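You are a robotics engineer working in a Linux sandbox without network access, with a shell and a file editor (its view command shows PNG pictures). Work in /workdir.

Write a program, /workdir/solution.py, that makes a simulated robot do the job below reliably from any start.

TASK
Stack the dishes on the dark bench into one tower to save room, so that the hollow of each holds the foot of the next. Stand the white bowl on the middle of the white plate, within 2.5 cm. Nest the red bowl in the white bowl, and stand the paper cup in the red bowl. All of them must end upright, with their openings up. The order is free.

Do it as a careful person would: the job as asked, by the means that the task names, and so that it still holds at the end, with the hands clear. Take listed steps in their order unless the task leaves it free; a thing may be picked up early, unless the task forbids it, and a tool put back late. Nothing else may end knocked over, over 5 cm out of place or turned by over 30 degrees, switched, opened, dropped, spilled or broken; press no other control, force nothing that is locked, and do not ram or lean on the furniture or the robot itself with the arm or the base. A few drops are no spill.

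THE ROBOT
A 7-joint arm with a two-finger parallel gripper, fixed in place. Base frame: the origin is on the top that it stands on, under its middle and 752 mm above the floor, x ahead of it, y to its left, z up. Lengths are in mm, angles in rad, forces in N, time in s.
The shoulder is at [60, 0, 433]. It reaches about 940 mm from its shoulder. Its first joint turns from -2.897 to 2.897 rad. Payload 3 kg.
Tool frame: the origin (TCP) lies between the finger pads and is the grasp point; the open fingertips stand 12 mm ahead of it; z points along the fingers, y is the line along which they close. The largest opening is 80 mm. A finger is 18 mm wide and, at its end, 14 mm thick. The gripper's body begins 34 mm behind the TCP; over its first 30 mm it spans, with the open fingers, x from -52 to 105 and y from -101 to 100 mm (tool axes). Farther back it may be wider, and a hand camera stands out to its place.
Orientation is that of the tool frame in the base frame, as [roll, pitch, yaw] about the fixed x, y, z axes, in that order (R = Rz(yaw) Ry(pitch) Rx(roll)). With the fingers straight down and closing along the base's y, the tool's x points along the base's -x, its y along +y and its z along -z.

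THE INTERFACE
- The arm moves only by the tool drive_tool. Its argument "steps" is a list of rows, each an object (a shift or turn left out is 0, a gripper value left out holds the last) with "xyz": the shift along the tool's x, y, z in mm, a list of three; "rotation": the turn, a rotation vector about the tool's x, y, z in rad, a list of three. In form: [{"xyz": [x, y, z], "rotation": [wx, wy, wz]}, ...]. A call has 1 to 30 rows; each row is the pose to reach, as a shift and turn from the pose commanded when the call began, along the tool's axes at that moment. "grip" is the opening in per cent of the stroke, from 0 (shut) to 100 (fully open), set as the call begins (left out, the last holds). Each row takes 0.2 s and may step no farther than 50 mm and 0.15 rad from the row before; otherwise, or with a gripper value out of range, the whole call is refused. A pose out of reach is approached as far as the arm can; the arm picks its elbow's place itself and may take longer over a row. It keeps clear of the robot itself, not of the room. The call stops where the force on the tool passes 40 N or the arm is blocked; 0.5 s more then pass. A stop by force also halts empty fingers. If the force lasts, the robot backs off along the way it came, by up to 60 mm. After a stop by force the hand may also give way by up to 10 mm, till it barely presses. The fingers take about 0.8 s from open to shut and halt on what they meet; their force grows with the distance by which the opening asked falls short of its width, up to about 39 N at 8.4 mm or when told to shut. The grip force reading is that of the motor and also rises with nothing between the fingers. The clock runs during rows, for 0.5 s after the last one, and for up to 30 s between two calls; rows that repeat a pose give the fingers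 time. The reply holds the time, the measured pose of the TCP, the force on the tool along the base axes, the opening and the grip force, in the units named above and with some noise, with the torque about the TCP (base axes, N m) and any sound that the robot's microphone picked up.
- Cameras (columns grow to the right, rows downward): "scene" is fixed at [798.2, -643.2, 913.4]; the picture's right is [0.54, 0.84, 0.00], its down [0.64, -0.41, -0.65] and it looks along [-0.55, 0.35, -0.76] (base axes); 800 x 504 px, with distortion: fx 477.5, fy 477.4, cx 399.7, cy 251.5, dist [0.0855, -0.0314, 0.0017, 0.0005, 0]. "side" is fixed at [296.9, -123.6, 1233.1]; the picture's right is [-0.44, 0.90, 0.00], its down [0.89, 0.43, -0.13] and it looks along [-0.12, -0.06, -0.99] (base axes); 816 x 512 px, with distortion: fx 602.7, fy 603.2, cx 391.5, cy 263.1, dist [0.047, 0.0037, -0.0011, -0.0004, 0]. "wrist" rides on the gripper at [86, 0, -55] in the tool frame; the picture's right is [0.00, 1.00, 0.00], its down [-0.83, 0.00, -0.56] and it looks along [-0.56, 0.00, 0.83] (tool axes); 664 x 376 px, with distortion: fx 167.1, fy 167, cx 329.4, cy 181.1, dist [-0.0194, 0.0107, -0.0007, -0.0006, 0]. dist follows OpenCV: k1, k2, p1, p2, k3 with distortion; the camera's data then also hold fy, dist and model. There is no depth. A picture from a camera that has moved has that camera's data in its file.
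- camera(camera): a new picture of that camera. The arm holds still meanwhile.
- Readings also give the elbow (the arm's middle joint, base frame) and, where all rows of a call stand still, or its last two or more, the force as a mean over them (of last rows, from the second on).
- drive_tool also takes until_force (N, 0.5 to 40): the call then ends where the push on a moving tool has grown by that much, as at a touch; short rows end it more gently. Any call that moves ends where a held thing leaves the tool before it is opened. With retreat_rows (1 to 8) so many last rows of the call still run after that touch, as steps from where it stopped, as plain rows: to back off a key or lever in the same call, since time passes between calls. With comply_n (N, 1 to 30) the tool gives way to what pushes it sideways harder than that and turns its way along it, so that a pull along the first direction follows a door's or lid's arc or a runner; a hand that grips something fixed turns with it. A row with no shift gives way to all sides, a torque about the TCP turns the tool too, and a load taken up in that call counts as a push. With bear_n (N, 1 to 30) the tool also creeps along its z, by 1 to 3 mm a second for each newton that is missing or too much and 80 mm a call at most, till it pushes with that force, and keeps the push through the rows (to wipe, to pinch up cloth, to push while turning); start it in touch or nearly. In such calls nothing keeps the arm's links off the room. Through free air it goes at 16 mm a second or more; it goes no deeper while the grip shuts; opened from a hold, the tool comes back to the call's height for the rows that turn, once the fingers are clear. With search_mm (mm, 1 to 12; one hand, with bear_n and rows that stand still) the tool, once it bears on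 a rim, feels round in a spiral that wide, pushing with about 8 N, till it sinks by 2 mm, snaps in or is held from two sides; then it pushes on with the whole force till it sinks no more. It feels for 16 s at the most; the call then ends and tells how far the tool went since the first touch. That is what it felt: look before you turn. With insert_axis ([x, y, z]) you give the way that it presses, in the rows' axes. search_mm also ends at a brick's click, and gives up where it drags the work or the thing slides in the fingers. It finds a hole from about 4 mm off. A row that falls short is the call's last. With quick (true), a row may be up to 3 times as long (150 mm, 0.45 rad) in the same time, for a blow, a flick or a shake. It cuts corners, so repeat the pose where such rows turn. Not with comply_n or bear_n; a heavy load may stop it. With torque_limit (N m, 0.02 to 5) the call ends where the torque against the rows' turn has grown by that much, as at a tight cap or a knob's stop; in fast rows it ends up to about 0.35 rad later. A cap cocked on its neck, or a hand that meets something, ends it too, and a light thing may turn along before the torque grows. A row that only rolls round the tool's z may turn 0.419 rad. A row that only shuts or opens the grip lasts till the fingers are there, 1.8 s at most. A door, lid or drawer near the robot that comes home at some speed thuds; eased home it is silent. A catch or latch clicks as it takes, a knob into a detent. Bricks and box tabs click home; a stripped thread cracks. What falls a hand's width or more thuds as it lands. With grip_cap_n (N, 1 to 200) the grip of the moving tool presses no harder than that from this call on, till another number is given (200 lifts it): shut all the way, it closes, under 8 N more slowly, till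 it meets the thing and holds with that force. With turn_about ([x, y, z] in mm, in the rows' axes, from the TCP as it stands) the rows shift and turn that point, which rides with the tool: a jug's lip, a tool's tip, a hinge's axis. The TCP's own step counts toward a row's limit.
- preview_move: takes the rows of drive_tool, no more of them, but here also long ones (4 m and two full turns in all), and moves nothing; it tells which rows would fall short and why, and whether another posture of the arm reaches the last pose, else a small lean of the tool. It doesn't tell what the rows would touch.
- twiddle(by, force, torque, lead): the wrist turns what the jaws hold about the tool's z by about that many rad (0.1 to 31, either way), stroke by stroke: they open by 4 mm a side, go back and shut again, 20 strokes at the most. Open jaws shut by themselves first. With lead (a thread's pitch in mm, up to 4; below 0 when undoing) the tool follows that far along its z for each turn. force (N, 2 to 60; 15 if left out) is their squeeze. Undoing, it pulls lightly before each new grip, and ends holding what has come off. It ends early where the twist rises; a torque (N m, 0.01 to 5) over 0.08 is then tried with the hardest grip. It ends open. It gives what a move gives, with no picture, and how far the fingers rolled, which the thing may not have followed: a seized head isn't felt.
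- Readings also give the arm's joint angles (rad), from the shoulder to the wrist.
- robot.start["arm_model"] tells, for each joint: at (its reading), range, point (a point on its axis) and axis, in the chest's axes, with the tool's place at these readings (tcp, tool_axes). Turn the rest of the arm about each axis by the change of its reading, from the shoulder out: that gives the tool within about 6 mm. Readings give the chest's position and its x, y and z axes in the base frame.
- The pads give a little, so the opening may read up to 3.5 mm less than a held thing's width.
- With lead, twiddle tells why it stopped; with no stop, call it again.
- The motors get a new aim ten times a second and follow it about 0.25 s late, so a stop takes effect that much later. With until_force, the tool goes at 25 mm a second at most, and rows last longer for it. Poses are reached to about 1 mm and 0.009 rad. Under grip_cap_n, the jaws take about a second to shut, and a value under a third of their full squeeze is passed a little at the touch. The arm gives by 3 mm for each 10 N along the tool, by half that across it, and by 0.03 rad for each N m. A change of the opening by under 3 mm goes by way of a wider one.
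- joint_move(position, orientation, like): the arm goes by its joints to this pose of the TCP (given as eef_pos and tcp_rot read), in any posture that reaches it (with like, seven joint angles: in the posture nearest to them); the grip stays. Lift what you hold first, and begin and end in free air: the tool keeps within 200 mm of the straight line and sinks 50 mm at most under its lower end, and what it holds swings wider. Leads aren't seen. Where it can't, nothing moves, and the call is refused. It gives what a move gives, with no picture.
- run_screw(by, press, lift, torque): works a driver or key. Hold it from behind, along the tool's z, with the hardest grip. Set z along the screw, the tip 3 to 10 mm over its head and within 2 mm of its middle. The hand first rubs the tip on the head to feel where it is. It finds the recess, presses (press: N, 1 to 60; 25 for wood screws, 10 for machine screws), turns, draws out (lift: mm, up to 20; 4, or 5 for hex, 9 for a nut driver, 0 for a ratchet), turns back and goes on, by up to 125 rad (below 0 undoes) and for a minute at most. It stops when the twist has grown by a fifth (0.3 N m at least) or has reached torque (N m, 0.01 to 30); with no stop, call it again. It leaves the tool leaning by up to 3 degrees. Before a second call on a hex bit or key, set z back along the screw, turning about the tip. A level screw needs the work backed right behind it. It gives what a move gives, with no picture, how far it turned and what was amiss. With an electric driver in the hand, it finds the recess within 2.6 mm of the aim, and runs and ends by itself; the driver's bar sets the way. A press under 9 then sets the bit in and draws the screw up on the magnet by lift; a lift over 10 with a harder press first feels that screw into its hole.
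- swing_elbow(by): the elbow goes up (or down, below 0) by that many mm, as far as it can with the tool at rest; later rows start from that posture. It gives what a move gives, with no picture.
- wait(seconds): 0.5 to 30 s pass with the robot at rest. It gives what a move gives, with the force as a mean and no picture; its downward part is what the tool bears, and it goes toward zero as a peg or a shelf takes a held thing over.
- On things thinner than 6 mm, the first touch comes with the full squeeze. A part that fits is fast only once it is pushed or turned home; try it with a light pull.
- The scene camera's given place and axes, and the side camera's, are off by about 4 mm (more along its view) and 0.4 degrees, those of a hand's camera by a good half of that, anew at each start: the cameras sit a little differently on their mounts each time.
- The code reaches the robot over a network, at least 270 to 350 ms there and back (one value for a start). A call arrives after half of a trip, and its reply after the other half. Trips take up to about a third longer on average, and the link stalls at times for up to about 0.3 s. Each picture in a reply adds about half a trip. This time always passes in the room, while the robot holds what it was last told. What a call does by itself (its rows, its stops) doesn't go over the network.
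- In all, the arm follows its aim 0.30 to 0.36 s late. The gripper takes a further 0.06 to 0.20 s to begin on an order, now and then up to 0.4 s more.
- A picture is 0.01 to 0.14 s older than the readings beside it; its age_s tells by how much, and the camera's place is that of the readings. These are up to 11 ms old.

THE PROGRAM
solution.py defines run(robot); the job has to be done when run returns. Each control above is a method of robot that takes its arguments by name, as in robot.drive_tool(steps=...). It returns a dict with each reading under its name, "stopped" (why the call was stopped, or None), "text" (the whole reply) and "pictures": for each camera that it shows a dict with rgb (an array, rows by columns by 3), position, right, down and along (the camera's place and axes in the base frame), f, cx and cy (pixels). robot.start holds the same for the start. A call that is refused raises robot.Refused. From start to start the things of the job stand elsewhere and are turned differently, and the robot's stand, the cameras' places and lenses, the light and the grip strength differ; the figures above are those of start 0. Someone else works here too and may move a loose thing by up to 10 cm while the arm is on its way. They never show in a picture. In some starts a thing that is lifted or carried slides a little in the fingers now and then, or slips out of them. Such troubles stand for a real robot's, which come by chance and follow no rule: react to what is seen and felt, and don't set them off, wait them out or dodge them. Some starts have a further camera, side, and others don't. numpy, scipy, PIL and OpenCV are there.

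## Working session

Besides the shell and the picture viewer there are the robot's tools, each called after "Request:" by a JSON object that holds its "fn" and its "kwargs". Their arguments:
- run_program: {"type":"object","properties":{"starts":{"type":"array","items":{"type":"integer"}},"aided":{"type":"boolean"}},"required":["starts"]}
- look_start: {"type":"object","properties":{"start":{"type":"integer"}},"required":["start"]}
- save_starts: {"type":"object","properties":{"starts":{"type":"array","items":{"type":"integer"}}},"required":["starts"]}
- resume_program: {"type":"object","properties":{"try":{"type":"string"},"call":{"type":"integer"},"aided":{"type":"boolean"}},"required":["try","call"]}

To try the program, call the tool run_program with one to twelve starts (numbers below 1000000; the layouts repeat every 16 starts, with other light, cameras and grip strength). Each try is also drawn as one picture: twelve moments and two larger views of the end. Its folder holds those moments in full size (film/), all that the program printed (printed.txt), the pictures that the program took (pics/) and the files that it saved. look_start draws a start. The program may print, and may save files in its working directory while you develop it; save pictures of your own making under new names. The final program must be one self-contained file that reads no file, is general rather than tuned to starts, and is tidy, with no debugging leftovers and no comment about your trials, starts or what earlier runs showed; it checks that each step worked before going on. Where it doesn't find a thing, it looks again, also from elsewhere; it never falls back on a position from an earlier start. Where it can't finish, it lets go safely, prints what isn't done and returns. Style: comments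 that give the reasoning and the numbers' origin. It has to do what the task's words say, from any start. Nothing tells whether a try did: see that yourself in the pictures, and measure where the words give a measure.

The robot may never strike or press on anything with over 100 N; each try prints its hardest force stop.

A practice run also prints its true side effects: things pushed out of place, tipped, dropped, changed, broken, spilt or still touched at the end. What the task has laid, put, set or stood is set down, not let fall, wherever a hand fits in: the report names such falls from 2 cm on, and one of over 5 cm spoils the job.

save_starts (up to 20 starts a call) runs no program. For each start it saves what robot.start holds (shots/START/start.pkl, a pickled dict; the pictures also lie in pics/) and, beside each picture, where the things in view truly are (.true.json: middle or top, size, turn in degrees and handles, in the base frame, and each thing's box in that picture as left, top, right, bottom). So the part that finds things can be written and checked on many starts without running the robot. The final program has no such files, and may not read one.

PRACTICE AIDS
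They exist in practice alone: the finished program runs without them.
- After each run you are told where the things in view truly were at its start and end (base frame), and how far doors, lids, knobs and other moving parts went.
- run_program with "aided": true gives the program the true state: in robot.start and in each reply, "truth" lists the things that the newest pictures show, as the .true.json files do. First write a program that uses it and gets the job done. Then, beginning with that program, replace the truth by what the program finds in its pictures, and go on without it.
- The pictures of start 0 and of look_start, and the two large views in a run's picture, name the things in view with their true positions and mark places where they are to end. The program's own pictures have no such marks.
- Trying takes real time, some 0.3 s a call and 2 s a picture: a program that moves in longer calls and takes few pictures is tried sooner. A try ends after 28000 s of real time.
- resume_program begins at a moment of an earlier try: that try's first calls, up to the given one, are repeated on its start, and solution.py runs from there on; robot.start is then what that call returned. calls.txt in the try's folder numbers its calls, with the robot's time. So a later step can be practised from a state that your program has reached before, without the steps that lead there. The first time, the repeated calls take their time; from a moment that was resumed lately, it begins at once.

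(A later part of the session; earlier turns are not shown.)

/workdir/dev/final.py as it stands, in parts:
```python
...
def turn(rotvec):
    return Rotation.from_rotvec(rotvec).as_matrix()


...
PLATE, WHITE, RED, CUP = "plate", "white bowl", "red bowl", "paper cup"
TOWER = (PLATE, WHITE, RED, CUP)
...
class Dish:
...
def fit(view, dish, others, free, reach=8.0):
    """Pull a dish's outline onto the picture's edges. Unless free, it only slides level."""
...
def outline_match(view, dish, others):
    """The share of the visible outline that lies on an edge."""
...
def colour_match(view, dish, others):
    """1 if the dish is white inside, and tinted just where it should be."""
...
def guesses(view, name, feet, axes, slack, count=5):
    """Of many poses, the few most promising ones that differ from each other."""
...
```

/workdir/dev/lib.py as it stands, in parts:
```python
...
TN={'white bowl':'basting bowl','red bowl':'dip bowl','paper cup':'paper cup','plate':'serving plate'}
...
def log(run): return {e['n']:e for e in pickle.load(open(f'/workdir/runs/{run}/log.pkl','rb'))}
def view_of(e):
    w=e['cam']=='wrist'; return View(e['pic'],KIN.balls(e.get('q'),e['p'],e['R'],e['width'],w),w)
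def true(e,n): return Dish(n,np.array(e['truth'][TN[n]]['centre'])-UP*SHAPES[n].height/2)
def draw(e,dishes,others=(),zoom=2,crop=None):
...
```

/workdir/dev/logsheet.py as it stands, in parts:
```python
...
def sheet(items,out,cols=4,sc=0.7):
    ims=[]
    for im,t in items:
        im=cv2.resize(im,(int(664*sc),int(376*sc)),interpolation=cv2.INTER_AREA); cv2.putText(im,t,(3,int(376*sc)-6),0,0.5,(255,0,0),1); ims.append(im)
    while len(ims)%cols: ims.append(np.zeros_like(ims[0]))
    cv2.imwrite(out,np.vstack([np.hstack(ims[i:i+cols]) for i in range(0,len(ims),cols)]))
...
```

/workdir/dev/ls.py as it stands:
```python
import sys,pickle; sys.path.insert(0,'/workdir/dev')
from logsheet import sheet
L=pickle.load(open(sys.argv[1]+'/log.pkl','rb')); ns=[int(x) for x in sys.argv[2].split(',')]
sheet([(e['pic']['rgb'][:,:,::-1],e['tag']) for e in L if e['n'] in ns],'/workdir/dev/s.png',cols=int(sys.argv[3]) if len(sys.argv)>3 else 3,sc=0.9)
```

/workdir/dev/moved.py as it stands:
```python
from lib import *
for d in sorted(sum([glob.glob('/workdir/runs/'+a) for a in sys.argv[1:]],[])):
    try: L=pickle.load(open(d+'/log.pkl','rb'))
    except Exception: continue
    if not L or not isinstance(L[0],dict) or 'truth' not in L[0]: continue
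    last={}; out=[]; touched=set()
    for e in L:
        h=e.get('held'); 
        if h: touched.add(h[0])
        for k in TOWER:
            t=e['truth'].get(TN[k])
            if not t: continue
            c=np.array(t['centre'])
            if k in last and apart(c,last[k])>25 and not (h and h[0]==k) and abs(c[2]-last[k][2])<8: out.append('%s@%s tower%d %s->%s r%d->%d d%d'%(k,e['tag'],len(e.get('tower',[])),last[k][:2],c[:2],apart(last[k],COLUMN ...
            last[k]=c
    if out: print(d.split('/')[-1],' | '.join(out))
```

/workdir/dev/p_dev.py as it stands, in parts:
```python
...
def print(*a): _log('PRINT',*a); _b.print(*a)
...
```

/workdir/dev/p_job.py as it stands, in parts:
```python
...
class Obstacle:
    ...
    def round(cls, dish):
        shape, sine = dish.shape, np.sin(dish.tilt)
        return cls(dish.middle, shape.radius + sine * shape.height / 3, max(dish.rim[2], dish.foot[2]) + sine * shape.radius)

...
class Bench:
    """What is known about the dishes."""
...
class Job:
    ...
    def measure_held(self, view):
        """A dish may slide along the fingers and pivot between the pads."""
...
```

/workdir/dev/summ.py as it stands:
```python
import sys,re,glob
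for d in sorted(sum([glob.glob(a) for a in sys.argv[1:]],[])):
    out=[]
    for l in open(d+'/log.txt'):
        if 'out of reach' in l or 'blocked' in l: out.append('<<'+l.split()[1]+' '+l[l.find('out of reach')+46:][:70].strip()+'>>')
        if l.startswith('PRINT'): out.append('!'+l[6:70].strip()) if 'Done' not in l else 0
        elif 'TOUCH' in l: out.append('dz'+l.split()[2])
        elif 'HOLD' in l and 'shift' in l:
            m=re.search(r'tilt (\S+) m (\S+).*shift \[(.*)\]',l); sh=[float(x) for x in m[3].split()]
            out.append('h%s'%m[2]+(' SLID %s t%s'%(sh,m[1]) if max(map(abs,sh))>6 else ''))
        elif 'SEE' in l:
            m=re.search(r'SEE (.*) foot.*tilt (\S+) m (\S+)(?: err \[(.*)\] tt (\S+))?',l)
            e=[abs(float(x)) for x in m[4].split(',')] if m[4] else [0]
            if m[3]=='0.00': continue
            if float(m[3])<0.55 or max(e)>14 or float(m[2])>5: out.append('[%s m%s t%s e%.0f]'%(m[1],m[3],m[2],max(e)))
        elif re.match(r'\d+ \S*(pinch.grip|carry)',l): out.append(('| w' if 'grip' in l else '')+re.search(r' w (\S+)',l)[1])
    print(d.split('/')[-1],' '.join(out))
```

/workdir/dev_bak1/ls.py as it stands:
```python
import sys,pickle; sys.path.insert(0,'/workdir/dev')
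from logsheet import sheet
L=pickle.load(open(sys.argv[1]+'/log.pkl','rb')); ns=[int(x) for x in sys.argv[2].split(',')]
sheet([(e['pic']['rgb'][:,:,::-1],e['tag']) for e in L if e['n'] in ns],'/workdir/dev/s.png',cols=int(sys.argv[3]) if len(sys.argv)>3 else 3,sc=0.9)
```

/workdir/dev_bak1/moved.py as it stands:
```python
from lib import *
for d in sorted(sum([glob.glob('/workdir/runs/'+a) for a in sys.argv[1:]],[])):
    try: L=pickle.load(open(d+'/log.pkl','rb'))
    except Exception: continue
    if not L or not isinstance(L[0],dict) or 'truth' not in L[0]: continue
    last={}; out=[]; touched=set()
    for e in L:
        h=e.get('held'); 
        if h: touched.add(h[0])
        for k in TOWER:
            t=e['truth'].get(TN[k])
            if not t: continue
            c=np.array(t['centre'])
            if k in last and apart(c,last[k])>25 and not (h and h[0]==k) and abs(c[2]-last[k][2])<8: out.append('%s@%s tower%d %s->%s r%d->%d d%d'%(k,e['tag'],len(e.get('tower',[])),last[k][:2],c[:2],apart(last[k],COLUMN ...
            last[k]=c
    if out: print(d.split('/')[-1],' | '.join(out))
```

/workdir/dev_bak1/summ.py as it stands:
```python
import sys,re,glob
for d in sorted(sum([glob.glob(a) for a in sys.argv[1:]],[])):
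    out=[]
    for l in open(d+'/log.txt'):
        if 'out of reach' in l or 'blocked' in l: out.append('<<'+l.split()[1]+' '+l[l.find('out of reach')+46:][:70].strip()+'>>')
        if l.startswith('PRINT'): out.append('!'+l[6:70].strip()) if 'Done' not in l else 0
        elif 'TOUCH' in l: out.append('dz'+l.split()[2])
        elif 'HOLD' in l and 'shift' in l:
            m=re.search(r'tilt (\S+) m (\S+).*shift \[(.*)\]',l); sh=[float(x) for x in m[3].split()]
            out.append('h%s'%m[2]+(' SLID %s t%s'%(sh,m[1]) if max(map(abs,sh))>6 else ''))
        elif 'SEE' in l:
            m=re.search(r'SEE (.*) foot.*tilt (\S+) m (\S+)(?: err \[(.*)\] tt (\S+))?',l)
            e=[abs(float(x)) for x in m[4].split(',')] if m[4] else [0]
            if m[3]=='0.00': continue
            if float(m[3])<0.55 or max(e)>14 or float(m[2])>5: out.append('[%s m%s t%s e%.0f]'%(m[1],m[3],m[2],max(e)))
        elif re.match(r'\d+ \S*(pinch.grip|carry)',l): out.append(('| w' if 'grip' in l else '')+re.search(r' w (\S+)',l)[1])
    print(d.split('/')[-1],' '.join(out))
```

Request:
{"fn": "run_program", "kwargs": {"starts": [324,325,326,327,328,329,330,331,332,333,334,335], "aided": true}}

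```text
start 324: the program ran to its end; ended at 109 s after 52 calls; force stops 0; side effects: none; picture: runs/022_start324/film.png
truly, at the start (base frame, mm): basting bowl middle [59.0, 511.0, 34.0], turned -94.0 degrees; serving plate middle [336.0, 194.0, 13.0], turned -1.0 degrees; dip bowl middle [625.0, -49.0, 34.0], turned -161.0 degrees; paper cup middle [390.0, -177.0, 56.0], turned 31.0 degrees
truly, at the end (base frame, mm): basting bowl middle [336.0, 196.0, 39.0], turned -148.0 degrees; serving plate middle [336.0, 194.0, 13.0], turned -1.0 degrees; dip bowl middle [337.0, 194.0, 64.0], turned -120.0 degrees; paper cup middle [336.0, 193.0, 94.0], turned 96.0 degrees
truly, parts that move: yellow lighter trigger slides from 0 (shut) to 9 (open) mm: -0 at the start, -0 to -0 on the way, -0 at the end
Done: plate, white bowl, red bowl and paper cup stand in one tower.

start 325: the program ran to its end; ended at 123 s after 57 calls; force stops 0; side effects: none; picture: runs/022_start325/film.png
truly, at the start (base frame, mm): basting bowl middle [57.0, 363.0, 34.0], turned 118.0 degrees; serving plate middle [318.0, 78.0, 13.0], turned -24.0 degrees; dip bowl middle [434.0, -307.0, 34.0], turned -42.0 degrees; paper cup middle [168.0, -306.0, 56.0], turned -20.0 degrees
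truly, at the end (base frame, mm): basting bowl middle [318.0, 76.0, 39.0], turned 56.0 degrees; serving plate middle [318.0, 78.0, 13.0], turned -24.0 degrees; dip bowl middle [316.0, 76.0, 64.0], turned 12.0 degrees; paper cup middle [316.0, 77.0, 94.0], turned 71.0 degrees
truly, parts that move: yellow lighter trigger slides from 0 (shut) to 9 (open) mm: -0 at the start, -0 to -0 on the way, -0 at the end
Done: plate, white bowl, red bowl and paper cup stand in one tower.

start 326: the program ran to its end; ended at 120 s after 56 calls; force stops 0; side effects: none; picture: runs/022_start326/film.png
truly, at the start (base frame, mm): basting bowl middle [641.0, 341.0, 34.0], turned -25.0 degrees; serving plate middle [511.0, 106.0, 13.0], turned 63.0 degrees; dip bowl middle [208.0, -249.0, 34.0], turned -148.0 degrees; paper cup middle [293.0, 304.0, 56.0], turned -8.0 degrees
truly, at the end (base frame, mm): basting bowl middle [512.0, 107.0, 39.0], turned -45.0 degrees; serving plate middle [511.0, 106.0, 13.0], turned 63.0 degrees; dip bowl middle [512.0, 106.0, 64.0], turned -64.0 degrees; paper cup middle [513.0, 107.0, 94.0], turned -45.0 degrees
Done: plate, white bowl, red bowl and paper cup stand in one tower.

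start 327: the program ran to its end; ended at 101 s after 50 calls; force stops 0; side effects: none; picture: runs/022_start327/film.png
truly, at the start (base frame, mm): basting bowl middle [189.0, -243.0, 34.0], turned -165.0 degrees; serving plate middle [530.0, -344.0, 13.0], turned -46.0 degrees; dip bowl middle [724.0, -571.0, 34.0], turned 1.0 degrees; paper cup middle [236.0, -593.0, 56.0], turned -79.0 degrees
truly, at the end (base frame, mm): basting bowl middle [532.0, -342.0, 39.0], turned -143.0 degrees; serving plate middle [530.0, -344.0, 13.0], turned -46.0 degrees; dip bowl middle [536.0, -341.0, 64.0], turned -2.0 degrees; paper cup middle [535.0, -344.0, 94.0], turned -48.0 degrees
truly, parts that move: yellow lighter trigger slides from 0 (shut) to 9 (open) mm: -0 at the start, -0 to -0 on the way, -0 at the end
Done: plate, white bowl, red bowl and paper cup stand in one tower.

start 328: the program ran to its end; ended at 102 s after 50 calls; force stops 0; side effects: none; picture: runs/022_start328/film.png
truly, at the start (base frame, mm): basting bowl middle [333.0, 105.0, 34.0], turned 130.0 degrees; serving plate middle [624.0, 100.0, 13.0], turned -1.0 degrees; dip bowl middle [927.0, 166.0, 34.0], turned -110.0 degrees; paper cup middle [846.0, -110.0, 56.0], turned -43.0 degrees
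truly, at the end (base frame, mm): basting bowl middle [623.0, 98.0, 39.0], turned 121.0 degrees; serving plate middle [624.0, 100.0, 13.0], turned -1.0 degrees; dip bowl middle [625.0, 98.0, 64.0], turned -86.0 degrees; paper cup middle [623.0, 98.0, 94.0], turned -24.0 degrees
truly, parts that move: yellow lighter trigger slides from 0 (shut) to 9 (open) mm: -0 at the start, -0 to -0 on the way, -0 at the end
Done: plate, white bowl, red bowl and paper cup stand in one tower.

start 329: the program ran to its end; ended at 117 s after 57 calls; force stops 0; side effects: none; picture: runs/022_start329/film.png
truly, at the start (base frame, mm): basting bowl middle [383.0, 176.0, 34.0], turned -140.0 degrees; serving plate middle [351.0, -87.0, 13.0], turned -87.0 degrees; dip bowl middle [332.0, -449.0, 34.0], turned -92.0 degrees; paper cup middle [83.0, -417.0, 56.0], turned 156.0 degrees
truly, at the end (base frame, mm): basting bowl middle [351.0, -85.0, 39.0], turned 166.0 degrees; serving plate middle [351.0, -87.0, 13.0], turned -87.0 degrees; dip bowl middle [349.0, -84.0, 64.0], turned -48.0 degrees; paper cup middle [350.0, -81.0, 94.0], turned -131.0 degrees
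truly, parts that move: yellow lighter trigger slides from 0 (shut) to 9 (open) mm: -0 at the start, -0 to -0 on the way, -0 at the end
Done: plate, white bowl, red bowl and paper cup stand in one tower.

start 330: the program ran to its end; ended at 107 s after 52 calls; force stops 0; side effects: none; picture: runs/022_start330/film.png
truly, at the start (base frame, mm): basting bowl middle [283.0, 317.0, 34.0], turned -141.0 degrees; serving plate middle [266.0, -31.0, 13.0], turned -101.0 degrees; dip bowl middle [391.0, -302.0, 34.0], turned 73.0 degrees; paper cup middle [121.0, -272.0, 56.0], turned 26.0 degrees
truly, at the end (base frame, mm): basting bowl middle [267.0, -31.0, 39.0], turned 160.0 degrees; serving plate middle [266.0, -31.0, 13.0], turned -101.0 degrees; dip bowl middle [267.0, -31.0, 64.0], turned 109.0 degrees; paper cup middle [269.0, -32.0, 94.0], turned 98.0 degrees
truly, parts that move: yellow lighter trigger slides from 0 (shut) to 9 (open) mm: -0 at the start, -0 to -0 on the way, -0 at the end
Done: plate, white bowl, red bowl and paper cup stand in one tower.

start 331: the program ran to its end; ended at 102 s after 51 calls; force stops 0; side effects: none; picture: runs/022_start331/film.png
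truly, at the start (base frame, mm): basting bowl middle [876.0, 212.0, 34.0], turned 54.0 degrees; serving plate middle [432.0, 222.0, 13.0], turned 87.0 degrees; dip bowl middle [372.0, -40.0, 34.0], turned 15.0 degrees; paper cup middle [293.0, 462.0, 56.0], turned 176.0 degrees
truly, at the end (base frame, mm): basting bowl middle [434.0, 222.0, 39.0], turned 104.0 degrees; serving plate middle [432.0, 222.0, 13.0], turned 87.0 degrees; dip bowl middle [433.0, 222.0, 64.0], turned 51.0 degrees; paper cup middle [434.0, 223.0, 94.0], turned 140.0 degrees
truly, parts that move: yellow lighter trigger slides from 0 (shut) to 9 (open) mm: -0 at the start, -0 to -0 on the way, -0 at the end
Done: plate, white bowl, red bowl and paper cup stand in one tower.

start 332: the program ran to its end; ended at 194 s after 84 calls; force stops 0; side effects: none; picture: runs/022_start332/film.png
truly, at the start (base frame, mm): basting bowl middle [258.0, 540.0, 34.0], turned -73.0 degrees; serving plate middle [315.0, 181.0, 13.0], turned -12.0 degrees; dip bowl middle [424.0, -89.0, 34.0], turned -39.0 degrees; paper cup middle [191.0, -185.0, 56.0], turned 19.0 degrees
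truly, at the end (base frame, mm): basting bowl middle [314.0, 181.0, 39.0], turned -111.0 degrees; serving plate middle [315.0, 181.0, 13.0], turned -12.0 degrees; dip bowl middle [314.0, 182.0, 64.0], turned 8.0 degrees; paper cup middle [312.0, 183.0, 94.0], turned 104.0 degrees
Setback: the white bowl doesn't stand right.
Setback: the white bowl doesn't keep still.
Done: plate, white bowl, red bowl and paper cup stand in one tower.

start 333: the program ran to its end; ended at 141 s after 62 calls; force stops 0; side effects: none; picture: runs/022_start333/film.png
truly, at the start (base frame, mm): basting bowl middle [18.0, -481.0, 34.0], turned 176.0 degrees; serving plate middle [224.0, -241.0, 13.0], turned -81.0 degrees; dip bowl middle [53.0, 312.0, 34.0], turned 38.0 degrees; paper cup middle [363.0, 129.0, 56.0], turned -76.0 degrees; yellow lighter trigger middle [574.0, 310.0, 12.0], slid to -0.0 (shut 0.0, open 9.0); gas lighter middle [598.0, 327.0, 12.0], turned 23.0 degrees; stained sheet pan middle [742.0, -108.0, 13.0], turned 91.0 degrees
truly, at the end (base frame, mm): basting bowl middle [226.0, -242.0, 39.0], turned -147.0 degrees; serving plate middle [224.0, -241.0, 13.0], turned -81.0 degrees; dip bowl middle [226.0, -243.0, 64.0], turned -107.0 degrees; paper cup middle [226.0, -245.0, 94.0], turned -149.0 degrees; lifting hook middle [418.0, -578.0, 7.0], turned -94.0 degrees
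truly, parts that move: yellow lighter trigger slides from 0 (shut) to 9 (open) mm: -0 at the start, -0 to -0 on the way, -0 at the end
Done: plate, white bowl, red bowl and paper cup stand in one tower.

start 334: the program ran to its end; ended at 100 s after 50 calls; force stops 0; side effects: none; picture: runs/022_start334/film.png
truly, at the start (base frame, mm): basting bowl middle [400.0, 49.0, 34.0], turned -74.0 degrees; serving plate middle [535.0, 295.0, 13.0], turned 53.0 degrees; dip bowl middle [683.0, 609.0, 34.0], turned 46.0 degrees; paper cup middle [750.0, 119.0, 56.0], turned -148.0 degrees
truly, at the end (base frame, mm): basting bowl middle [536.0, 295.0, 39.0], turned -48.0 degrees; serving plate middle [535.0, 295.0, 13.0], turned 53.0 degrees; dip bowl middle [536.0, 295.0, 64.0], turned 26.0 degrees; paper cup middle [535.0, 295.0, 94.0], turned -131.0 degrees
truly, parts that move: yellow lighter trigger slides from 0 (shut) to 9 (open) mm: -0 at the start, -0 to -0 on the way, -0 at the end
Done: plate, white bowl, red bowl and paper cup stand in one tower.

start 335: the program ran to its end; ended at 105 s after 52 calls; force stops 0; side effects: none; picture: runs/022_start335/film.png
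truly, at the start (base frame, mm): basting bowl middle [189.0, -406.0, 34.0], turned 114.0 degrees; serving plate middle [358.0, -83.0, 13.0], turned -28.0 degrees; dip bowl middle [102.0, 372.0, 34.0], turned -23.0 degrees; paper cup middle [396.0, 194.0, 56.0], turned -166.0 degrees
truly, at the end (base frame, mm): basting bowl middle [359.0, -84.0, 39.0], turned 171.0 degrees; serving plate middle [358.0, -83.0, 13.0], turned -28.0 degrees; dip bowl middle [355.0, -85.0, 64.0], turned -125.0 degrees; paper cup middle [356.0, -85.0, 94.0], turned 146.0 degrees; lifting hook middle [468.0, -528.0, 7.0], turned -94.0 degrees
truly, parts that move: yellow lighter trigger slides from 0 (shut) to 9 (open) mm: -0 at the start, -0 to -0 on the way, -0 at the end
Done: plate, white bowl, red bowl and paper cup stand in one tower.
```

```bash
cd /workdir; python3 dev/summ.py 'runs/021_*' 'runs/022_*' | cut -c1-400; python3 dev/moved.py '02[0-2]*' | cut -c1-200
```

```text
021_start310 [plate m0.97 t0.0 e18] [red bowl m0.92 t0.0 e24] | w9.6 9.6 h0.69 dz0.2 | w11.4 11.4 h0.81 dz8.2 | w3.7 3.7 h0.77 dz-2.0
021_start311 | w11.0 11.0 h0.79 dz2.8 | w11.4 15.2 h0.90 SLID [-0.1, 31.8, 14.6] t22.8 dz14.0 | w3.4 0.1 !Setback: the paper cup slipped out of the fingers. | w4.6 4.6 h0.80 dz-1.5
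021_start312 | w9.8 9.8 h0.75 dz2.8 | w11.4 11.5 h0.86 dz5.7 | w3.9 3.8 h0.79 dz-1.9
021_start313 | w11.9 11.9 h0.81 dz0.3 | w9.9 10.0 h0.78 dz7.1 | w3.3 3.2 h0.74 dz-2.5
021_start315 | w11.4 11.4 h0.86 dz1.7 | w9.7 9.8 h0.81 dz7.2 | w2.9 2.9 h0.73 dz-1.8
021_start317 | w10.7 10.7 h0.73 dz0.8 | w11.4 11.4 11.4 h0.77 [white bowl m0.50 t0.0 e1] dz8.4 | w4.6 4.2 h0.81 dz-2.9
021_start318 | w10.8 9.8 h0.83 dz1.6 | w11.6 11.6 h0.77 dz4.2 | w4.1 2.7 h0.85 SLID [6.6, -1.1, 1.5] t5.0 dz-2.1
021_start319 | w9.8 9.8 h0.82 dz0.8 | w10.0 10.0 h0.87 dz8.8 | w3.5 3.5 h0.78 dz-1.8
021_start320 | w11.7 11.7 h0.73 dz1.2 | w11.4 11.3 h0.83 dz6.0 | w3.0 3.0 h0.79 dz-2.0
021_start321 | w9.6 9.6 h0.67 dz0.2 | w10.6 10.6 h0.84 dz9.6 | w3.8 3.7 h0.81 dz0.0
021_start322 | w11.2 11.3 h0.76 dz0.5 | w10.9 10.9 h0.82 dz5.2 | w3.3 3.3 h0.78 dz-0.9
021_start323 [white bowl m0.92 t0.0 e17] | w9.9 9.9 h0.75 dz0.4 | w10.1 10.1 h0.82 dz9.3 | w2.6 2.9 h0.75 dz-2.2
022_start324 [white bowl m0.88 t0.0 e17] | w9.8 9.8 h0.72 dz0.8 | w9.8 9.8 h0.84 dz6.2 | w4.6 4.5 h0.79 dz-0.2
022_start325 | w10.1 10.1 h0.79 dz0.6 | w11.5 11.5 h0.86 dz8.4 | w4.0 4.0 h0.85 dz-2.7
022_start326 | w10.6 10.6 h0.80 dz1.9 | w11.4 11.0 h0.84 dz5.1 | w4.2 4.2 h0.80 dz-2.3
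022_start327 | w11.7 11.4 h0.69 dz1.3 | w11.2 11.2 h0.89 dz8.9 | w4.3 4.3 h0.81 dz-1.4
022_start328 | w9.9 9.9 h0.76 dz1.8 | w11.6 11.6 h0.83 dz4.9 | w4.3 4.4 h0.74 dz-0.8
022_start329 | w11.3 11.3 h0.79 dz2.6 | w10.3 10.3 h0.83 dz8.4 | w3.4 3.4 h0.77 dz-0.9
022_start330 [plate m0.98 t0.0 e15] [red bowl m0.88 t0.0 e15] | w10.9 10.8 h0.81 dz1.2 | w11.4 11.4 h0.84 dz7.0 | w3.8 3.8 h0.73 dz-2.8
022_start331 | w11.1 11.1 h0.79 dz0.4 | w11.2 11.2 h0.82 dz7.9 | w4.9 4.2 h0.82 dz-1.3
022_start332 | w10.7 10.6 h0.62 SLID [28.8, 3.5, -7.6] t27.2 dz8.1 [plate m0.81 t0.0 e72] !Setback: the white bowl doesn't stand right. [white bowl m0.87 t0.7 e24] [white bowl m0.85 t0.8 e31] [white bowl m0.86 t0.3 e36] !Setback: the white bowl doesn't keep still. | w10.7 10.7 h0.86 10.7 h0.78 dz0.7 | w10.5 10.4 h0.84 dz6.8 | w3.8 3.8 h0.78 dz-1.6
022_start333 | w9.7 9.7 h0.80 dz0.5 | w9.9 10.0 10.0 h0.86 dz8.5 | w4.1 3.7 h0.75 SLID [-8.1, 1.7, 1.6] t6.4 dz-2.1
022_start334 | w9.6 9.7 h0.82 dz-0.1 | w11.3 10.7 h0.78 dz7.1 | w4.5 4.4 h0.82 dz-1.6
022_start335 [plate m0.98 t0.0 e15] [white bowl m0.93 t0.0 e20] [red bowl m0.94 t0.0 e14] | w11.8 11.8 h0.86 dz0.7 | w11.3 11.3 h0.87 dz7.5 | w3.6 3.7 h0.74 dz-2.2
020_start304 white bowl@8 inspect tower1 [277. 105.]->[275.  47.] r241->220 d58
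021_start311 white bowl@8 inspect tower1 [ 189. -242.]->[ 134. -314.] r274->322 d90 | paper cup@50 survey tower3 [ 236. -592.]->[ 356. -502.] r617->582 d150
021_start313 red bowl@24 inspect tower2 [ 332. -449.]->[ 396. -462.] r524->571 d65
021_start315 red bowl@23 inspect tower2 [372. -40.]->[426. -21.] r314->366 d57
021_start318 paper cup@37 inspect tower3 [750. 119.]->[845. 145.] r700->798 d98
022_start325 white bowl@8 inspect tower1 [ 57. 363.]->[136. 343.] r363->351 d81
022_start326 red bowl@22 inspect tower2 [ 208. -249.]->[ 153. -223.] r289->241 d60
022_start329 white bowl@7 inspect tower1 [383. 176.]->[407. 260.] r367->433 d87
022_start333 white bowl@9 inspect tower1 [  18. -481.]->[  44. -528.] r482->528 d53
```

```bash
cd /workdir; grep -n "" runs/022_start332/log.txt | sed -n 28,100p | cut -d: -f2- | cut -c1-190
```

```text
10 advance.carry 20.9 [341.5, 238.2, 102.8] F [-0.1, -0.1, -3.3] T [0.19, -0.1, 0.0] w 10.6 34.1 [0.8, 0.4, -0.07, 2.58, -0.22, 0.44, 1.35]  
11 PIC wrist
   best white bowl foot [291.2, 191.3, 60.9] tilt 27.2 m 0.62 err [-12.6, 7.6, 3.1] tt 2 [0.6, 0.61, 0.62, 0.28, 0.36, 0.48]
   HOLD white bowl foot [291.2, 191.3, 60.9] tilt 27.2 m 0.62 err [-12.6, 7.6, 3.1] tt 2 shift [28.8  3.5 -7.6]
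   SEE plate foot [317.2, 177.8, 0.0] tilt 0.0 m 0.78 err [2.2, -3.2, 0.0] tt 0
12 advance.lower.lower 23.7 [350.6, 237.7, 103.1] F [-1.5, -0.1, -3.4] T [0.22, -0.06, 0.0] w 10.6 34.0 [1.26, 0.48, -0.39, 2.51, -0.67, 0.59, 2.0]  
13 advance.lower.lower 26.2 [351.9, 237.1, 64.9] F [-0.7, -0.2, -3.4] T [0.21, -0.1, 0.01] w 10.6 33.7 [1.43, 0.66, -0.51, 2.48, -0.47, 0.47, 1.89]  
14 advance.lower.lower 28.5 [351.5, 236.4, 54.9] F [-1.1, -0.2, -3.5] T [0.18, -0.02, -0.01] w 10.6 34.6 [1.55, 0.74, -0.58, 2.48, -0.26, 0.42, 1.75] stopped in row 8: the force on the tool 
   TOUCH dz 8.1 True
15 advance.release.grip 29.8 [351.6, 236.2, 55.0] F [-0.06, -0.38, -0.45] T [0.01, 0.05, 0.04] w 24.0 0.4 [1.55, 0.74, -0.58, 2.48, -0.26, 0.42, 1.75]  
16 advance.release.withdraw 31.4 [341.0, 261.8, 92.1] F [0.3, -0.5, -1.0] T [0.04, -0.04, 0.02] w 24.0 1.6 [1.62, 0.63, -0.62, 2.48, -0.27, 0.54, 1.76]  
17 advance.release.withdraw 32.7 [338.8, 261.7, 142.1] F [-1.0, 0.4, 0.8] T [0.03, -0.02, 0.0] w 48.4 0.2 [1.7, 0.46, -0.72, 2.53, -0.34, 0.64, 1.77]  
   SEE white bowl foot [317.2, 177.8, 5.0] tilt 0.0 m 0.00 err [1.2, 3.8, -49.0] tt 2
18 PIC wrist
   best plate foot [386.5, 142.1, 0.0] tilt 0.0 m 0.81 err [71.5, -38.9, 0.0] tt 0 [0.57, 0.8, 0.81, 0.36, 0.8, 0.35]
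   SEE plate foot [386.5, 142.1, 0.0] tilt 0.0 m 0.81 err [71.5, -38.9, 0.0] tt 0
   best white bowl foot [335.7, 209.3, 5.0] tilt 0.0 m 0.72 err [2.7, -3.7, 0.0] tt 0 [0.19, 0.72, 0.72, 0.72, 0.72, 0.72]
   SEE white bowl foot [335.7, 209.3, 5.0] tilt 0.0 m 0.72 err [2.7, -3.7, 0.0] tt 0
PRINT Setback: the white bowl doesn't stand right.
19 let_go.withdraw 35.9 [329.5, 284.5, 177.7] F [-0.1, 0.3, 0.1] T [-0.04, -0.03, 0.03] w 48.4 0.0 [1.76, 0.36, -0.74, 2.51, -0.36, 0.78, 1.79]  
20 let_go.withdraw 37.2 [329.5, 283.2, 227.8] F [-1.0, 0.1, -1.1] T [-0.01, -0.02, -0.03] w 48.4 0.0 [1.8, 0.18, -0.8, 2.52, -0.46, 0.93, 1.82]  
21 advance.approach.travel 41.6 [427.7, 251.1, 162.8] F [-0.1, 0.7, 0.1] T [0.01, 0.03, -0.02] w 48.4 0.1 [1.28, 0.45, -0.66, 2.34, 0.47, 0.8, 1.4]  
22 advance.approach.travel.repose 43.9 [428.9, 250.9, 160.7] F [0.0, 0.7, -0.4] T [0.03, -0.02, 0.01] w 48.4 0.0 [0.59, 0.36, -0.0, 2.35, 0.07, 0.73, 1.68]  
23 PIC wrist
   best white bowl foot [338.8, 224.7, 20.3] tilt 6.3 m 0.65 err [2.0, 11.9, 15.1] tt 0 [0.44, 0.44, 0.44, 0.45, 0.62, 0.65]
   best white bowl foot [349.8, 236.3, 27.9] tilt 0.7 m 0.87 err [17.1, 23.5, 22.9] tt 0 [0.65, 0.87, 0.65, 0.56, 0.32, 0.66]
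   SEE white bowl foot [349.8, 236.3, 27.9] tilt 0.7 m 0.87 err [17.1, 23.5, 22.9] tt 0
24 advance.approach.travel 55.6 [451.4, 248.3, 209.5] F [0.4, -0.2, -0.2] T [0.0, -0.03, -0.01] w 48.4 0.1 [0.16, 0.27, 0.36, 2.35, 0.07, 0.77, -1.09]  
25 advance.approach.travel 57.2 [453.7, 248.5, 182.9] F [-0.5, 0.2, -0.4] T [-0.01, -0.03, -0.02] w 48.4 0.1 [0.17, 0.36, 0.35, 2.31, -0.01, 0.77, -1.16]  
26 PIC wrist
   best white bowl foot [369.0, 186.7, 41.6] tilt 9.9 m 0.54 err [30.3, -27.3, 36.0] tt 0 [0.17, 0.54, 0.24, 0.14, 0.24, 0.5]
   best white bowl foot [332.0, 212.1, 5.0] tilt 0.0 m 0.77 err [-1.0, -0.9, 0.0] tt 0 [0.54, 0.59, 0.59, 0.77, 0.77, 0.55]
   SEE white bowl foot [332.0, 212.1, 5.0] tilt 0.0 m 0.77 err [-1.0, -0.9, 0.0] tt 0
27 advance.approach.travel 66.1 [357.2, 311.3, 159.8] F [-0.2, 0.2, -0.4] T [-0.04, 0.0, 0.0] w 48.4 0.0 [0.33, 0.37, 0.48, 2.41, -0.47, 0.73, -1.65]  
28 advance.approach.travel.repose 68.0 [360.1, 310.4, 160.2] F [-0.3, 0.7, -0.5] T [-0.02, 0.02, 0.0] w 48.4 0.0 [0.79, 0.33, 0.04, 2.42, -0.22, 0.68, -1.84]  
29 PIC wrist
   best white bowl foot [331.0, 210.5, 5.0] tilt 0.0 m 0.63 err [-2.0, -2.5, 0.0] tt 0 [0.63, 0.63, 0.63, 0.53, 0.31, 0.48]
   best white bowl foot [363.2, 223.7, 28.2] tilt 0.8 m 0.85 err [30.6, 10.8, 23.2] tt 0 [0.63, 0.85, 0.62, 0.59, 0.29, 0.62]
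   SEE white bowl foot [363.2, 223.7, 28.2] tilt 0.8 m 0.85 err [30.6, 10.8, 23.2] tt 0
30 advance.approach.travel 76.1 [315.3, 312.6, 182.8] F [-0.3, 0.0, -0.2] T [-0.01, 0.0, 0.0] w 48.4 0.0 [0.81, 0.18, 0.12, 2.59, -0.56, 0.57, -2.2]  
31 PIC wrist
   best white bowl foot [341.2, 248.7, 36.7] tilt 0.3 m 0.86 err [8.0, 35.8, 31.7] tt 0 [0.15, 0.86, 0.55, 0.62, 0.6, 0.86]
   SEE white bowl foot [341.2, 248.7, 36.7] tilt 0.3 m 0.86 err [8.0, 35.8, 31.7] tt 0
PRINT Setback: the white bowl doesn't keep still.
32 advance.approach.travel 85.3 [292.8, 334.9, 210.6] F [0.5, 0.4, -0.8] T [0.0, -0.03, 0.01] w 48.4 0.0 [0.93, 0.07, 0.05, 2.66, -0.51, 0.49, 0.57]  
33 advance.approach.travel 87.2 [288.2, 337.6, 192.0] F [1.2, -0.5, 0.4] T [-0.03, -0.01, -0.02] w 48.4 0.1 [1.06, 0.16, -0.03, 2.58, -0.46, 0.6, 0.91]  
34 PIC wrist
   best white bowl foot [278.5, 226.9, 39.5] tilt 2.3 m 0.58 err [-55.8, 14.1, 34.5] tt 0 [0.17, 0.56, 0.5, 0.58, 0.53, 0.21]
   best white bowl foot [332.5, 212.8, 7.5] tilt 1.2 m 0.77 err [0.2, -0.3, 2.5] tt 0 [0.58, 0.76, 0.77, 0.56, 0.77, 0.52]
   SEE white bowl foot [332.5, 212.8, 7.5] tilt 1.2 m 0.77 err [0.2, -0.3, 2.5] tt 0
35 advance.approach.travel 97.5 [415.1, 278.7, 163.2] F [-0.6, 0.2, 0.0] T [0.02, 0.04, 0.01] w 48.4 0.0 [0.6, 0.36, 0.06, 2.34, -0.05, 0.74, -1.55]  
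36 PIC wrist
   best white bowl foot [331.6, 210.9, 5.0] tilt 0.0 m 0.72 err [-1.4, -2.1, 0.0] tt 0 [0.71, 0.71, 0.71, 0.44, 0.49, 0.72]
   best white bowl foot [331.6, 210.9, 5.0] tilt 0.0 m 0.72 err [-1.4, -2.1, 0.0] tt 0 [0.72, 0.69, 0.69, 0.71, 0.48, 0.24]
   SEE white bowl foot [331.6, 210.9, 5.0] tilt 0.0 m 0.72 err [-1.4, -2.1, 0.0] tt 0
37 advance.approach 103.2 [396.1, 263.5, 101.4] F [-0.9, 0.4, -1.1] T [-0.02, -0.02, 0.03] w 48.4 0.0 [0.63, 0.49, 0.03, 2.38, -0.05, 0.57, -1.55]  
38 PIC wrist
   best white bowl foot [330.7, 210.9, 5.0] tilt 0.0 m 0.71 err [-2.3, -2.1, 0.0] tt 0 [0.7, 0.68, 0.48, 0.69, 0.71, 0.44]
   best white bowl foot [330.7, 210.9, 5.0] tilt 0.0 m 0.71 err [-2.3, -2.1, 0.0] tt 0 [0.71, 0.57, 0.69, 0.28, 0.53, 0.45]
   SEE white bowl foot [330.7, 210.9, 5.0] tilt 0.0 m 0.71 err [-2.3, -2.1, 0.0] tt 0
39 advance.pinch 110.2 [384.3, 254.6, 55.2] F [0.3, 0.1, -0.4] T [0.03, 0.01, 0.02] w 48.4 0.1 [0.62, 0.61, 0.03, 2.38, -0.07, 0.45, -1.55]  
40 advance.pinch.grip 112.0 [384.3, 254.4, 55.0] F [0.29, -0.36, -0.12] T [-0.03, 0.09, 0.07] w 10.7 34.1 [0.62, 0.61, 0.03, 2.38, -0.07, 0.46, -1.55]  
   HOLD white bowl foot [330.7, 210.9, 5.0] tilt 0.0 m 0.71 err [-2.3, -2.1, 0.0] tt 0 
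41 advance.carry 114.4 [450.0, 170.2, 107.4] F [-0.2, 0.3, -2.0] T [0.05, -0.16, 0.01] w 10.7 34.0 [0.46, 0.47, -0.04, 2.39, 0.04, 0.58, -1.63]  
42 PIC wrist
   HOLD white bowl foot [384.5, 141.1, 56.7] tilt 1.0 m 0.86 err [-2.1, -1.1, 0.7] tt 1 shift [-0.1  2.7  1.1]
   best plate foot [313.6, 179.2, 0.0] tilt 0.0 m 0.76 err [-1.4, -1.8, 0.0] tt 0 [0.2, 0.76, 0.76, 0.76, 0.76, 0.18]
   SEE plate foot [313.6, 179.2, 0.0] tilt 0.0 m 0.76 err [-1.4, -1.8, 0.0] tt 0
43 advance.carry 117.1 [371.7, 221.1, 107.1] F [1.1, 0.9, -3.5] T [0.12, -0.18, 0.0] w 10.7 34.3 [0.57, 0.41, 0.04, 2.53, -0.03, 0.5, -1.58]  
44 PIC wrist
   HOLD white bowl foot [312.9, 179.6, 56.1] tilt 1.5 m 0.78 err [-1.9, -1.7, 0.1] tt 1 shift [-0.5 -0.1  0.6]
   SEE plate foot [312.5, 179.7, 0.0] tilt 0.0 m 0.85 err [-2.5, -1.3, 0.0] tt 0
45 advance.lower.lower 118.8 [371.2, 221.4, 107.1] F [0.2, 0.2, -2.4] T [0.12, -0.2, -0.01] w 10.7 33.7 [0.57, 0.41, 0.04, 2.53, -0.03, 0.5, -1.57]  
```

```bash
cd /workdir; python3 dev/ls.py runs/022_start332 11,18,23,29 2; python3 - <<'E'
import cv2; a=cv2.imread('/workdir/dev/s.png'); print(a.shape)
E
cat dev/lib.py
```

```text
(676, 1194, 3)
import glob,pickle,sys,re
exec(''.join(open('/workdir/dev/'+f).read() for f in('p_head.py','p_vis.py','p_kin.py','p_job.py')))
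import common
from logsheet import sheet
TN={'white bowl':'basting bowl','red bowl':'dip bowl','paper cup':'paper cup','plate':'serving plate'}
KIN=Kinematics(common.load(0))
def log(run): return {e['n']:e for e in pickle.load(open(f'/workdir/runs/{run}/log.pkl','rb'))}
def view_of(e):
    w=e['cam']=='wrist'; return View(e['pic'],KIN.balls(e.get('q'),e['p'],e['R'],e['width'],w),w)
def true(e,n): return Dish(n,np.array(e['truth'][TN[n]]['centre'])-UP*SHAPES[n].height/2)
def draw(e,dishes,others=(),zoom=2,crop=None):
    v=view_of(e); im=cv2.resize(e['pic']['rgb'][:,:,::-1],None,fx=zoom,fy=zoom,interpolation=cv2.INTER_CUBIC)
    for d,col in zip(dishes,((0,200,0),(0,0,255),(255,0,0),(0,200,255))):
        if d is None: continue
        P,N,K,S=d.outline(v.eye,72); u,w,seen=v.project(P); ok=S&seen&v.clear(P,[o for o in others if o.name!=d.name])
        for a,b in zip(u[ok],w[ok]): cv2.circle(im,(int((a+.5)*zoom),int((b+.5)*zoom)),1,col,-1)
    if crop is not None:
        u,w,_=v.project(crop[None]); h,wd=im.shape[:2]; x=int(np.clip(u[0]*zoom-332,0,wd-664)); y=int(np.clip(w[0]*zoom-188,0,h-376)); im=im[y:y+376,x:x+664]
    return np.ascontiguousarray(im)
```

View /workdir/dev/s.png

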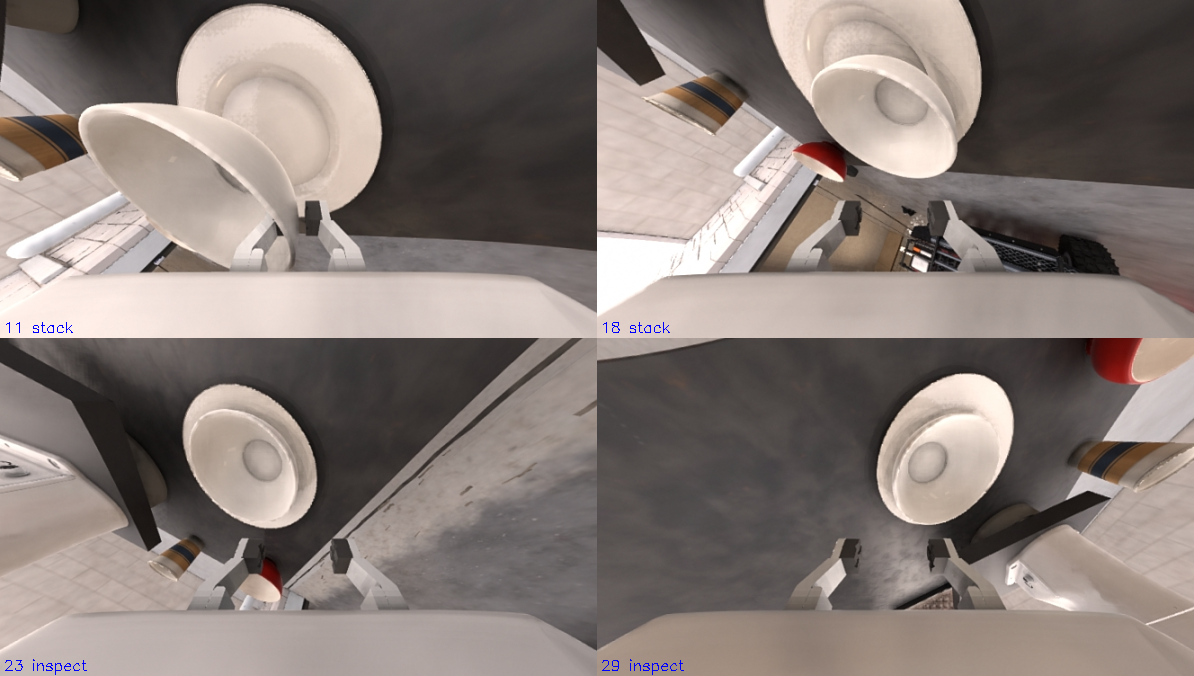

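```bash
cd /workdir/dev; cat > t4.py <<'E'
from lib import *
L=log('022_start332'); e=L[11]; v=view_of(e)
n,f,a=e['held']; d=Dish(n,e['p']+e['R']@f,e['R']@a)
good=fit(v,d,[],True); print(good.foot,np.degrees(good.tilt),good.match,outline_match(v,good,[]),colour_match(v,good,[]), true(e,WHITE).foot)
j=Job.__new__(Job); j.bench=Bench(); j.held=Dish(n,f,a)
class A: place=e['p']; axes=e['R']; opening=10
j.arm=A; j.measure_held(v); bad=j.bench.dishes[n]; print(bad.foot,bad.match,outline_match(v,bad,[]))
ims=[(draw(e,[good,bad],crop=good.middle),'held')]
e=L[18]; v=view_of(e); P=true(e,PLATE); W=true(e,WHITE); Wb=Dish(WHITE,np.array([317.2,177.8,5])); Pb=Dish(PLATE,np.array([386.5,142.1,0]))
print(fit(v,P,[Wb],False).match,fit(v,P,[W],False).match,fit(v,Pb,[Wb],False).match)
ims.append((draw(e,[P,Pb],[Wb],zoom=1),'plate'))
e=L[23]; v=view_of(e); W=true(e,WHITE); Wb=Dish(WHITE,np.array([349.8,236.3,27.9])); ims.append((draw(e,[W,Wb],crop=W.middle),'23'))
for o in([],[P],[Pb]): print(fit(v,W,o,True).match,fit(v,Wb,o,True).match)
e=L[29]; v=view_of(e); W=true(e,WHITE); Wb=Dish(WHITE,np.array([363.2,223.7,28.2])); ims.append((draw(e,[W,Wb],crop=W.middle),'29'))
for o in([],[P],[Pb]): print(fit(v,W,o,True).match,fit(v,Wb,o,True).match)
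sheet(ims,'/workdir/dev/s.png',cols=2,sc=1)
E
python3 t4.py
```

```text
[316.84741197 173.28511925  48.78888335] 2.2268075749860357 0.621978448102413 0.621978448102413 1.0 [316. 174.  54.]
[316.96715269 173.23097721  48.83917007] 0.6236608711525025 0.6236608711525025
0.42012384408216763 0.3722319856374377 0.7505701335578968
0.6678075295269098 0.8616634724884495
0.5886209170552 0.3132679339642052
0.6481416405672474 0.8655578143225274
0.6065275370200081 0.8539515315236024
0.5195678629371393 0.42243530345210717
0.6455127133087177 0.8506277990830592
```

View /workdir/dev/s.png

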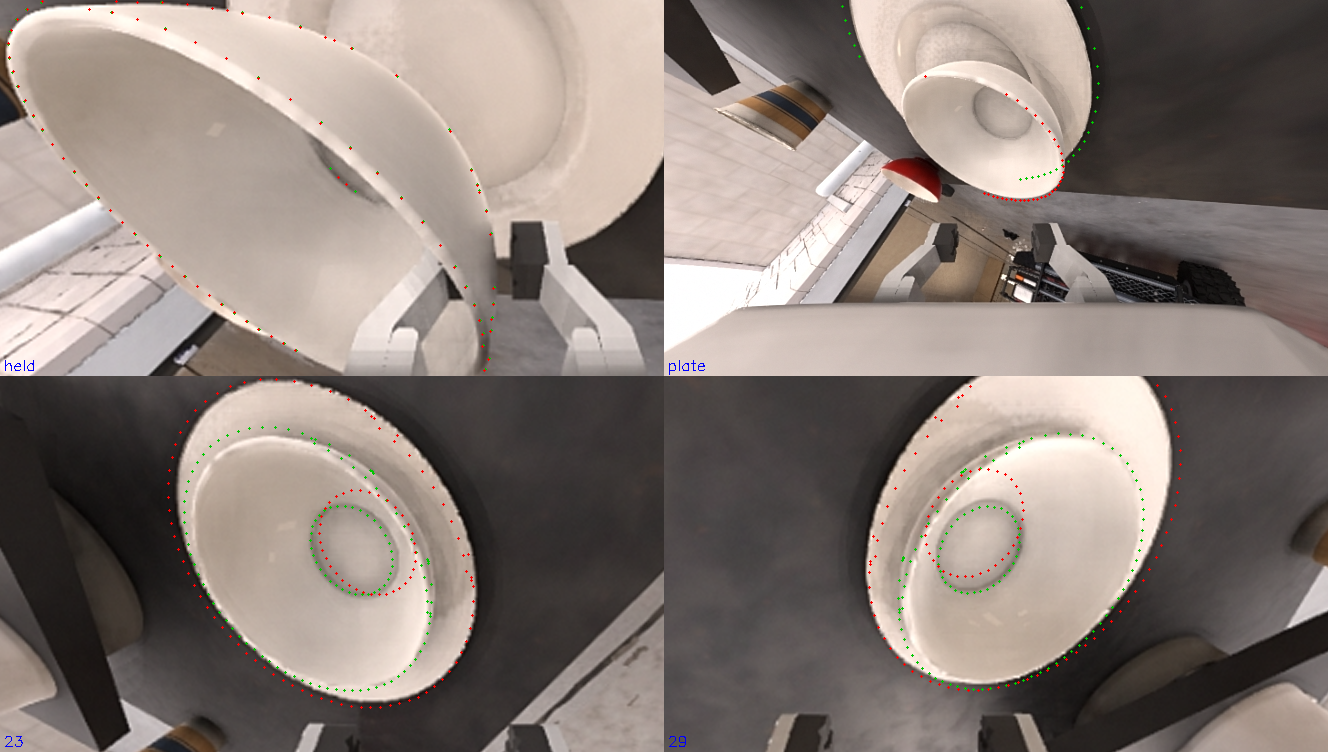

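```bash
cd /workdir/dev; cat > t5.py <<'E'
from lib import *
from multiprocessing import Pool
def alts(v,dish,tool,place):
    angles=np.linspace(-0.54,0.54,19)
    slide,roll,pitch=(a.ravel() for a in np.meshgrid(np.arange(-6,19,3),angles,angles))
    spins=turn(np.outer(roll,tool[:,0])+np.outer(pitch,tool[:,1]))
    feet=place+spins@(dish.foot-place)+np.outer(slide,tool[:,2])
    return [fit(v,g,[],True,4.5) for g in guesses(v,dish.name,feet,spins@dish.axis,3.0)]
def one(run):
    out=[]
    for n,e in log(run).items():
        if not e.get('held') or e['cam']!='wrist': continue
        name,f,a=e['held']; d=Dish(name,e['p']+e['R']@f,e['R']@a); t=e['truth'][TN[name]]
        v=view_of(e); first=fit(v,d,[],True); A=alts(v,d,e['R'],e['p'])
        row=lambda x:(round(float(x.match),2),int(np.degrees(x.tilt)),int(np.linalg.norm(x.middle-t['centre'])))
        out.append((run,n,name,t['tilt'],row(first),[row(x) for x in A]))
    return out
if __name__=='__main__':
    runs=[r.split('/')[-1] for r in sorted(glob.glob('/workdir/runs/0*')) if r.split('/')[-1][:3] in('015','016','020','021','022')]
    R=sum(Pool(2).map(one,runs),[]); pickle.dump(R,open('t5.pkl','wb'))
    ok=lambda r,tt:abs(r[1]-tt)<7 and r[2]<12
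    for name in TOWER[1:]:
        S=[r for r in R if r[2]==name]; print(name,len(S),'first match pct',np.percentile([r[4][0] for r in S if ok(r[4],r[3])],[0,10,50,90]).round(2))
        for run,n,_,tt,first,A in S:
            good=max([r[0] for r in [first]+A if ok(r,tt)],default=0); bad=max([r for r in [first]+A if not ok(r,tt)],default=(0,))
            if not ok(first,tt) or good-bad[0]<0.17: print('  ',run,n,'tt',tt,'first',first,'good',good,'bad',bad)
E
time python3 t5.py
```

```text
white bowl 62 first match pct [0.4  0.69 0.78 0.83]
   015_start102 11 tt 29 first (0.43, 1, 34) good 0.76 bad (0.43, 1, 34)
   015_start104 11 tt 2 first (0.75, 1, 3) good 0.75 bad (0.63, 21, 16)
   015_start109 11 tt 1 first (0.79, 1, 5) good 0.79 bad (0.66, 20, 19)
   016_start121 12 tt 1 first (0.74, 1, 2) good 0.74 bad (0.58, 23, 18)
   016_start124 11 tt 3 first (0.6, 4, 4) good 0.71 bad (0.63, 26, 16)
   016_start140 12 tt 1 first (0.71, 2, 2) good 0.71 bad (0.59, 21, 15)
   020_start300 11 tt 2 first (0.71, 2, 1) good 0.72 bad (0.55, 30, 16)
   020_start301 11 tt 38 first (0.43, 5, 20) good 0.83 bad (0.47, 26, 5)
   020_start303 11 tt 1 first (0.87, 1, 2) good 0.88 bad (0.73, 22, 18)
   020_start304 17 tt 2 first (0.81, 2, 2) good 0.81 bad (0.66, 20, 13)
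   020_start306 11 tt 3 first (0.83, 4, 3) good 0.83 bad (0.68, 24, 20)
   020_start314 11 tt 1 first (0.8, 1, 4) good 0.81 bad (0.67, 24, 21)
   021_start310 11 tt 1 first (0.69, 0, 2) good 0.69 bad (0.59, 22, 13)
   021_start312 11 tt 1 first (0.74, 1, 1) good 0.76 bad (0.66, 23, 16)
   021_start321 11 tt 0 first (0.64, 1, 2) good 0.67 bad (0.56, 19, 15)
   022_start326 11 tt 1 first (0.8, 1, 1) good 0.8 bad (0.65, 22, 16)
   022_start332 42 tt 1 first (0.82, 1, 4) good 0.82 bad (0.72, 27, 16)
   022_start333 19 tt 1 first (0.83, 1, 2) good 0.83 bad (0.7, 20, 16)
red bowl 60 first match pct [0.5  0.77 0.82 0.87]
   016_start114 26 tt 1 first (0.8, 1, 0) good 0.8 bad (0.7, 33, 23)
   020_start307 28 tt 2 first (0.82, 3, 1) good 0.83 bad (0.66, 28, 18)
   021_start311 31 tt 22 first (0.1, 2, 26) good 0.9 bad (0.41, 39, 26)
   022_start329 33 tt 2 first (0.86, 2, 2) good 0.86 bad (0.78, 31, 20)
   022_start335 27 tt 2 first (0.87, 1, 5) good 0.87 bad (0.72, 27, 22)
paper cup 64 first match pct [0.54 0.72 0.8  0.86]
   015_start100 45 tt 1 first (0.71, 0, 4) good 0.73 bad (0.66, 36, 28)
   015_start109 49 tt 1 first (0.75, 0, 3) good 0.76 bad (0.66, 37, 32)
   016_start115 44 tt 1 first (0.69, 1, 2) good 0.7 bad (0.53, 9, 6)
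   016_start122 42 tt 1 first (0.7, 0, 2) good 0.72 bad (0.58, 12, 12)
   016_start125 46 tt 1 first (0.82, 1, 4) good 0.82 bad (0.65, 37, 31)
   016_start138 43 tt 10 first (0.48, 3, 4) good 0.82 bad (0.48, 3, 4)
   020_start305 43 tt 0 first (0.8, 0, 7) good 0.8 bad (0.64, 9, 6)
   020_start314 42 tt 1 first (0.67, 2, 3) good 0.67 bad (0.56, 5, 16)
   021_start315 47 tt 0 first (0.72, 0, 0) good 0.73 bad (0.62, 11, 7)
   021_start319 43 tt 1 first (0.77, 1, 3) good 0.78 bad (0.63, 26, 14)
   022_start330 43 tt 0 first (0.69, 1, 3) good 0.69 bad (0.57, 5, 20)
real	0m38.561s
user	1m2.563s
sys	0m5.555s
```

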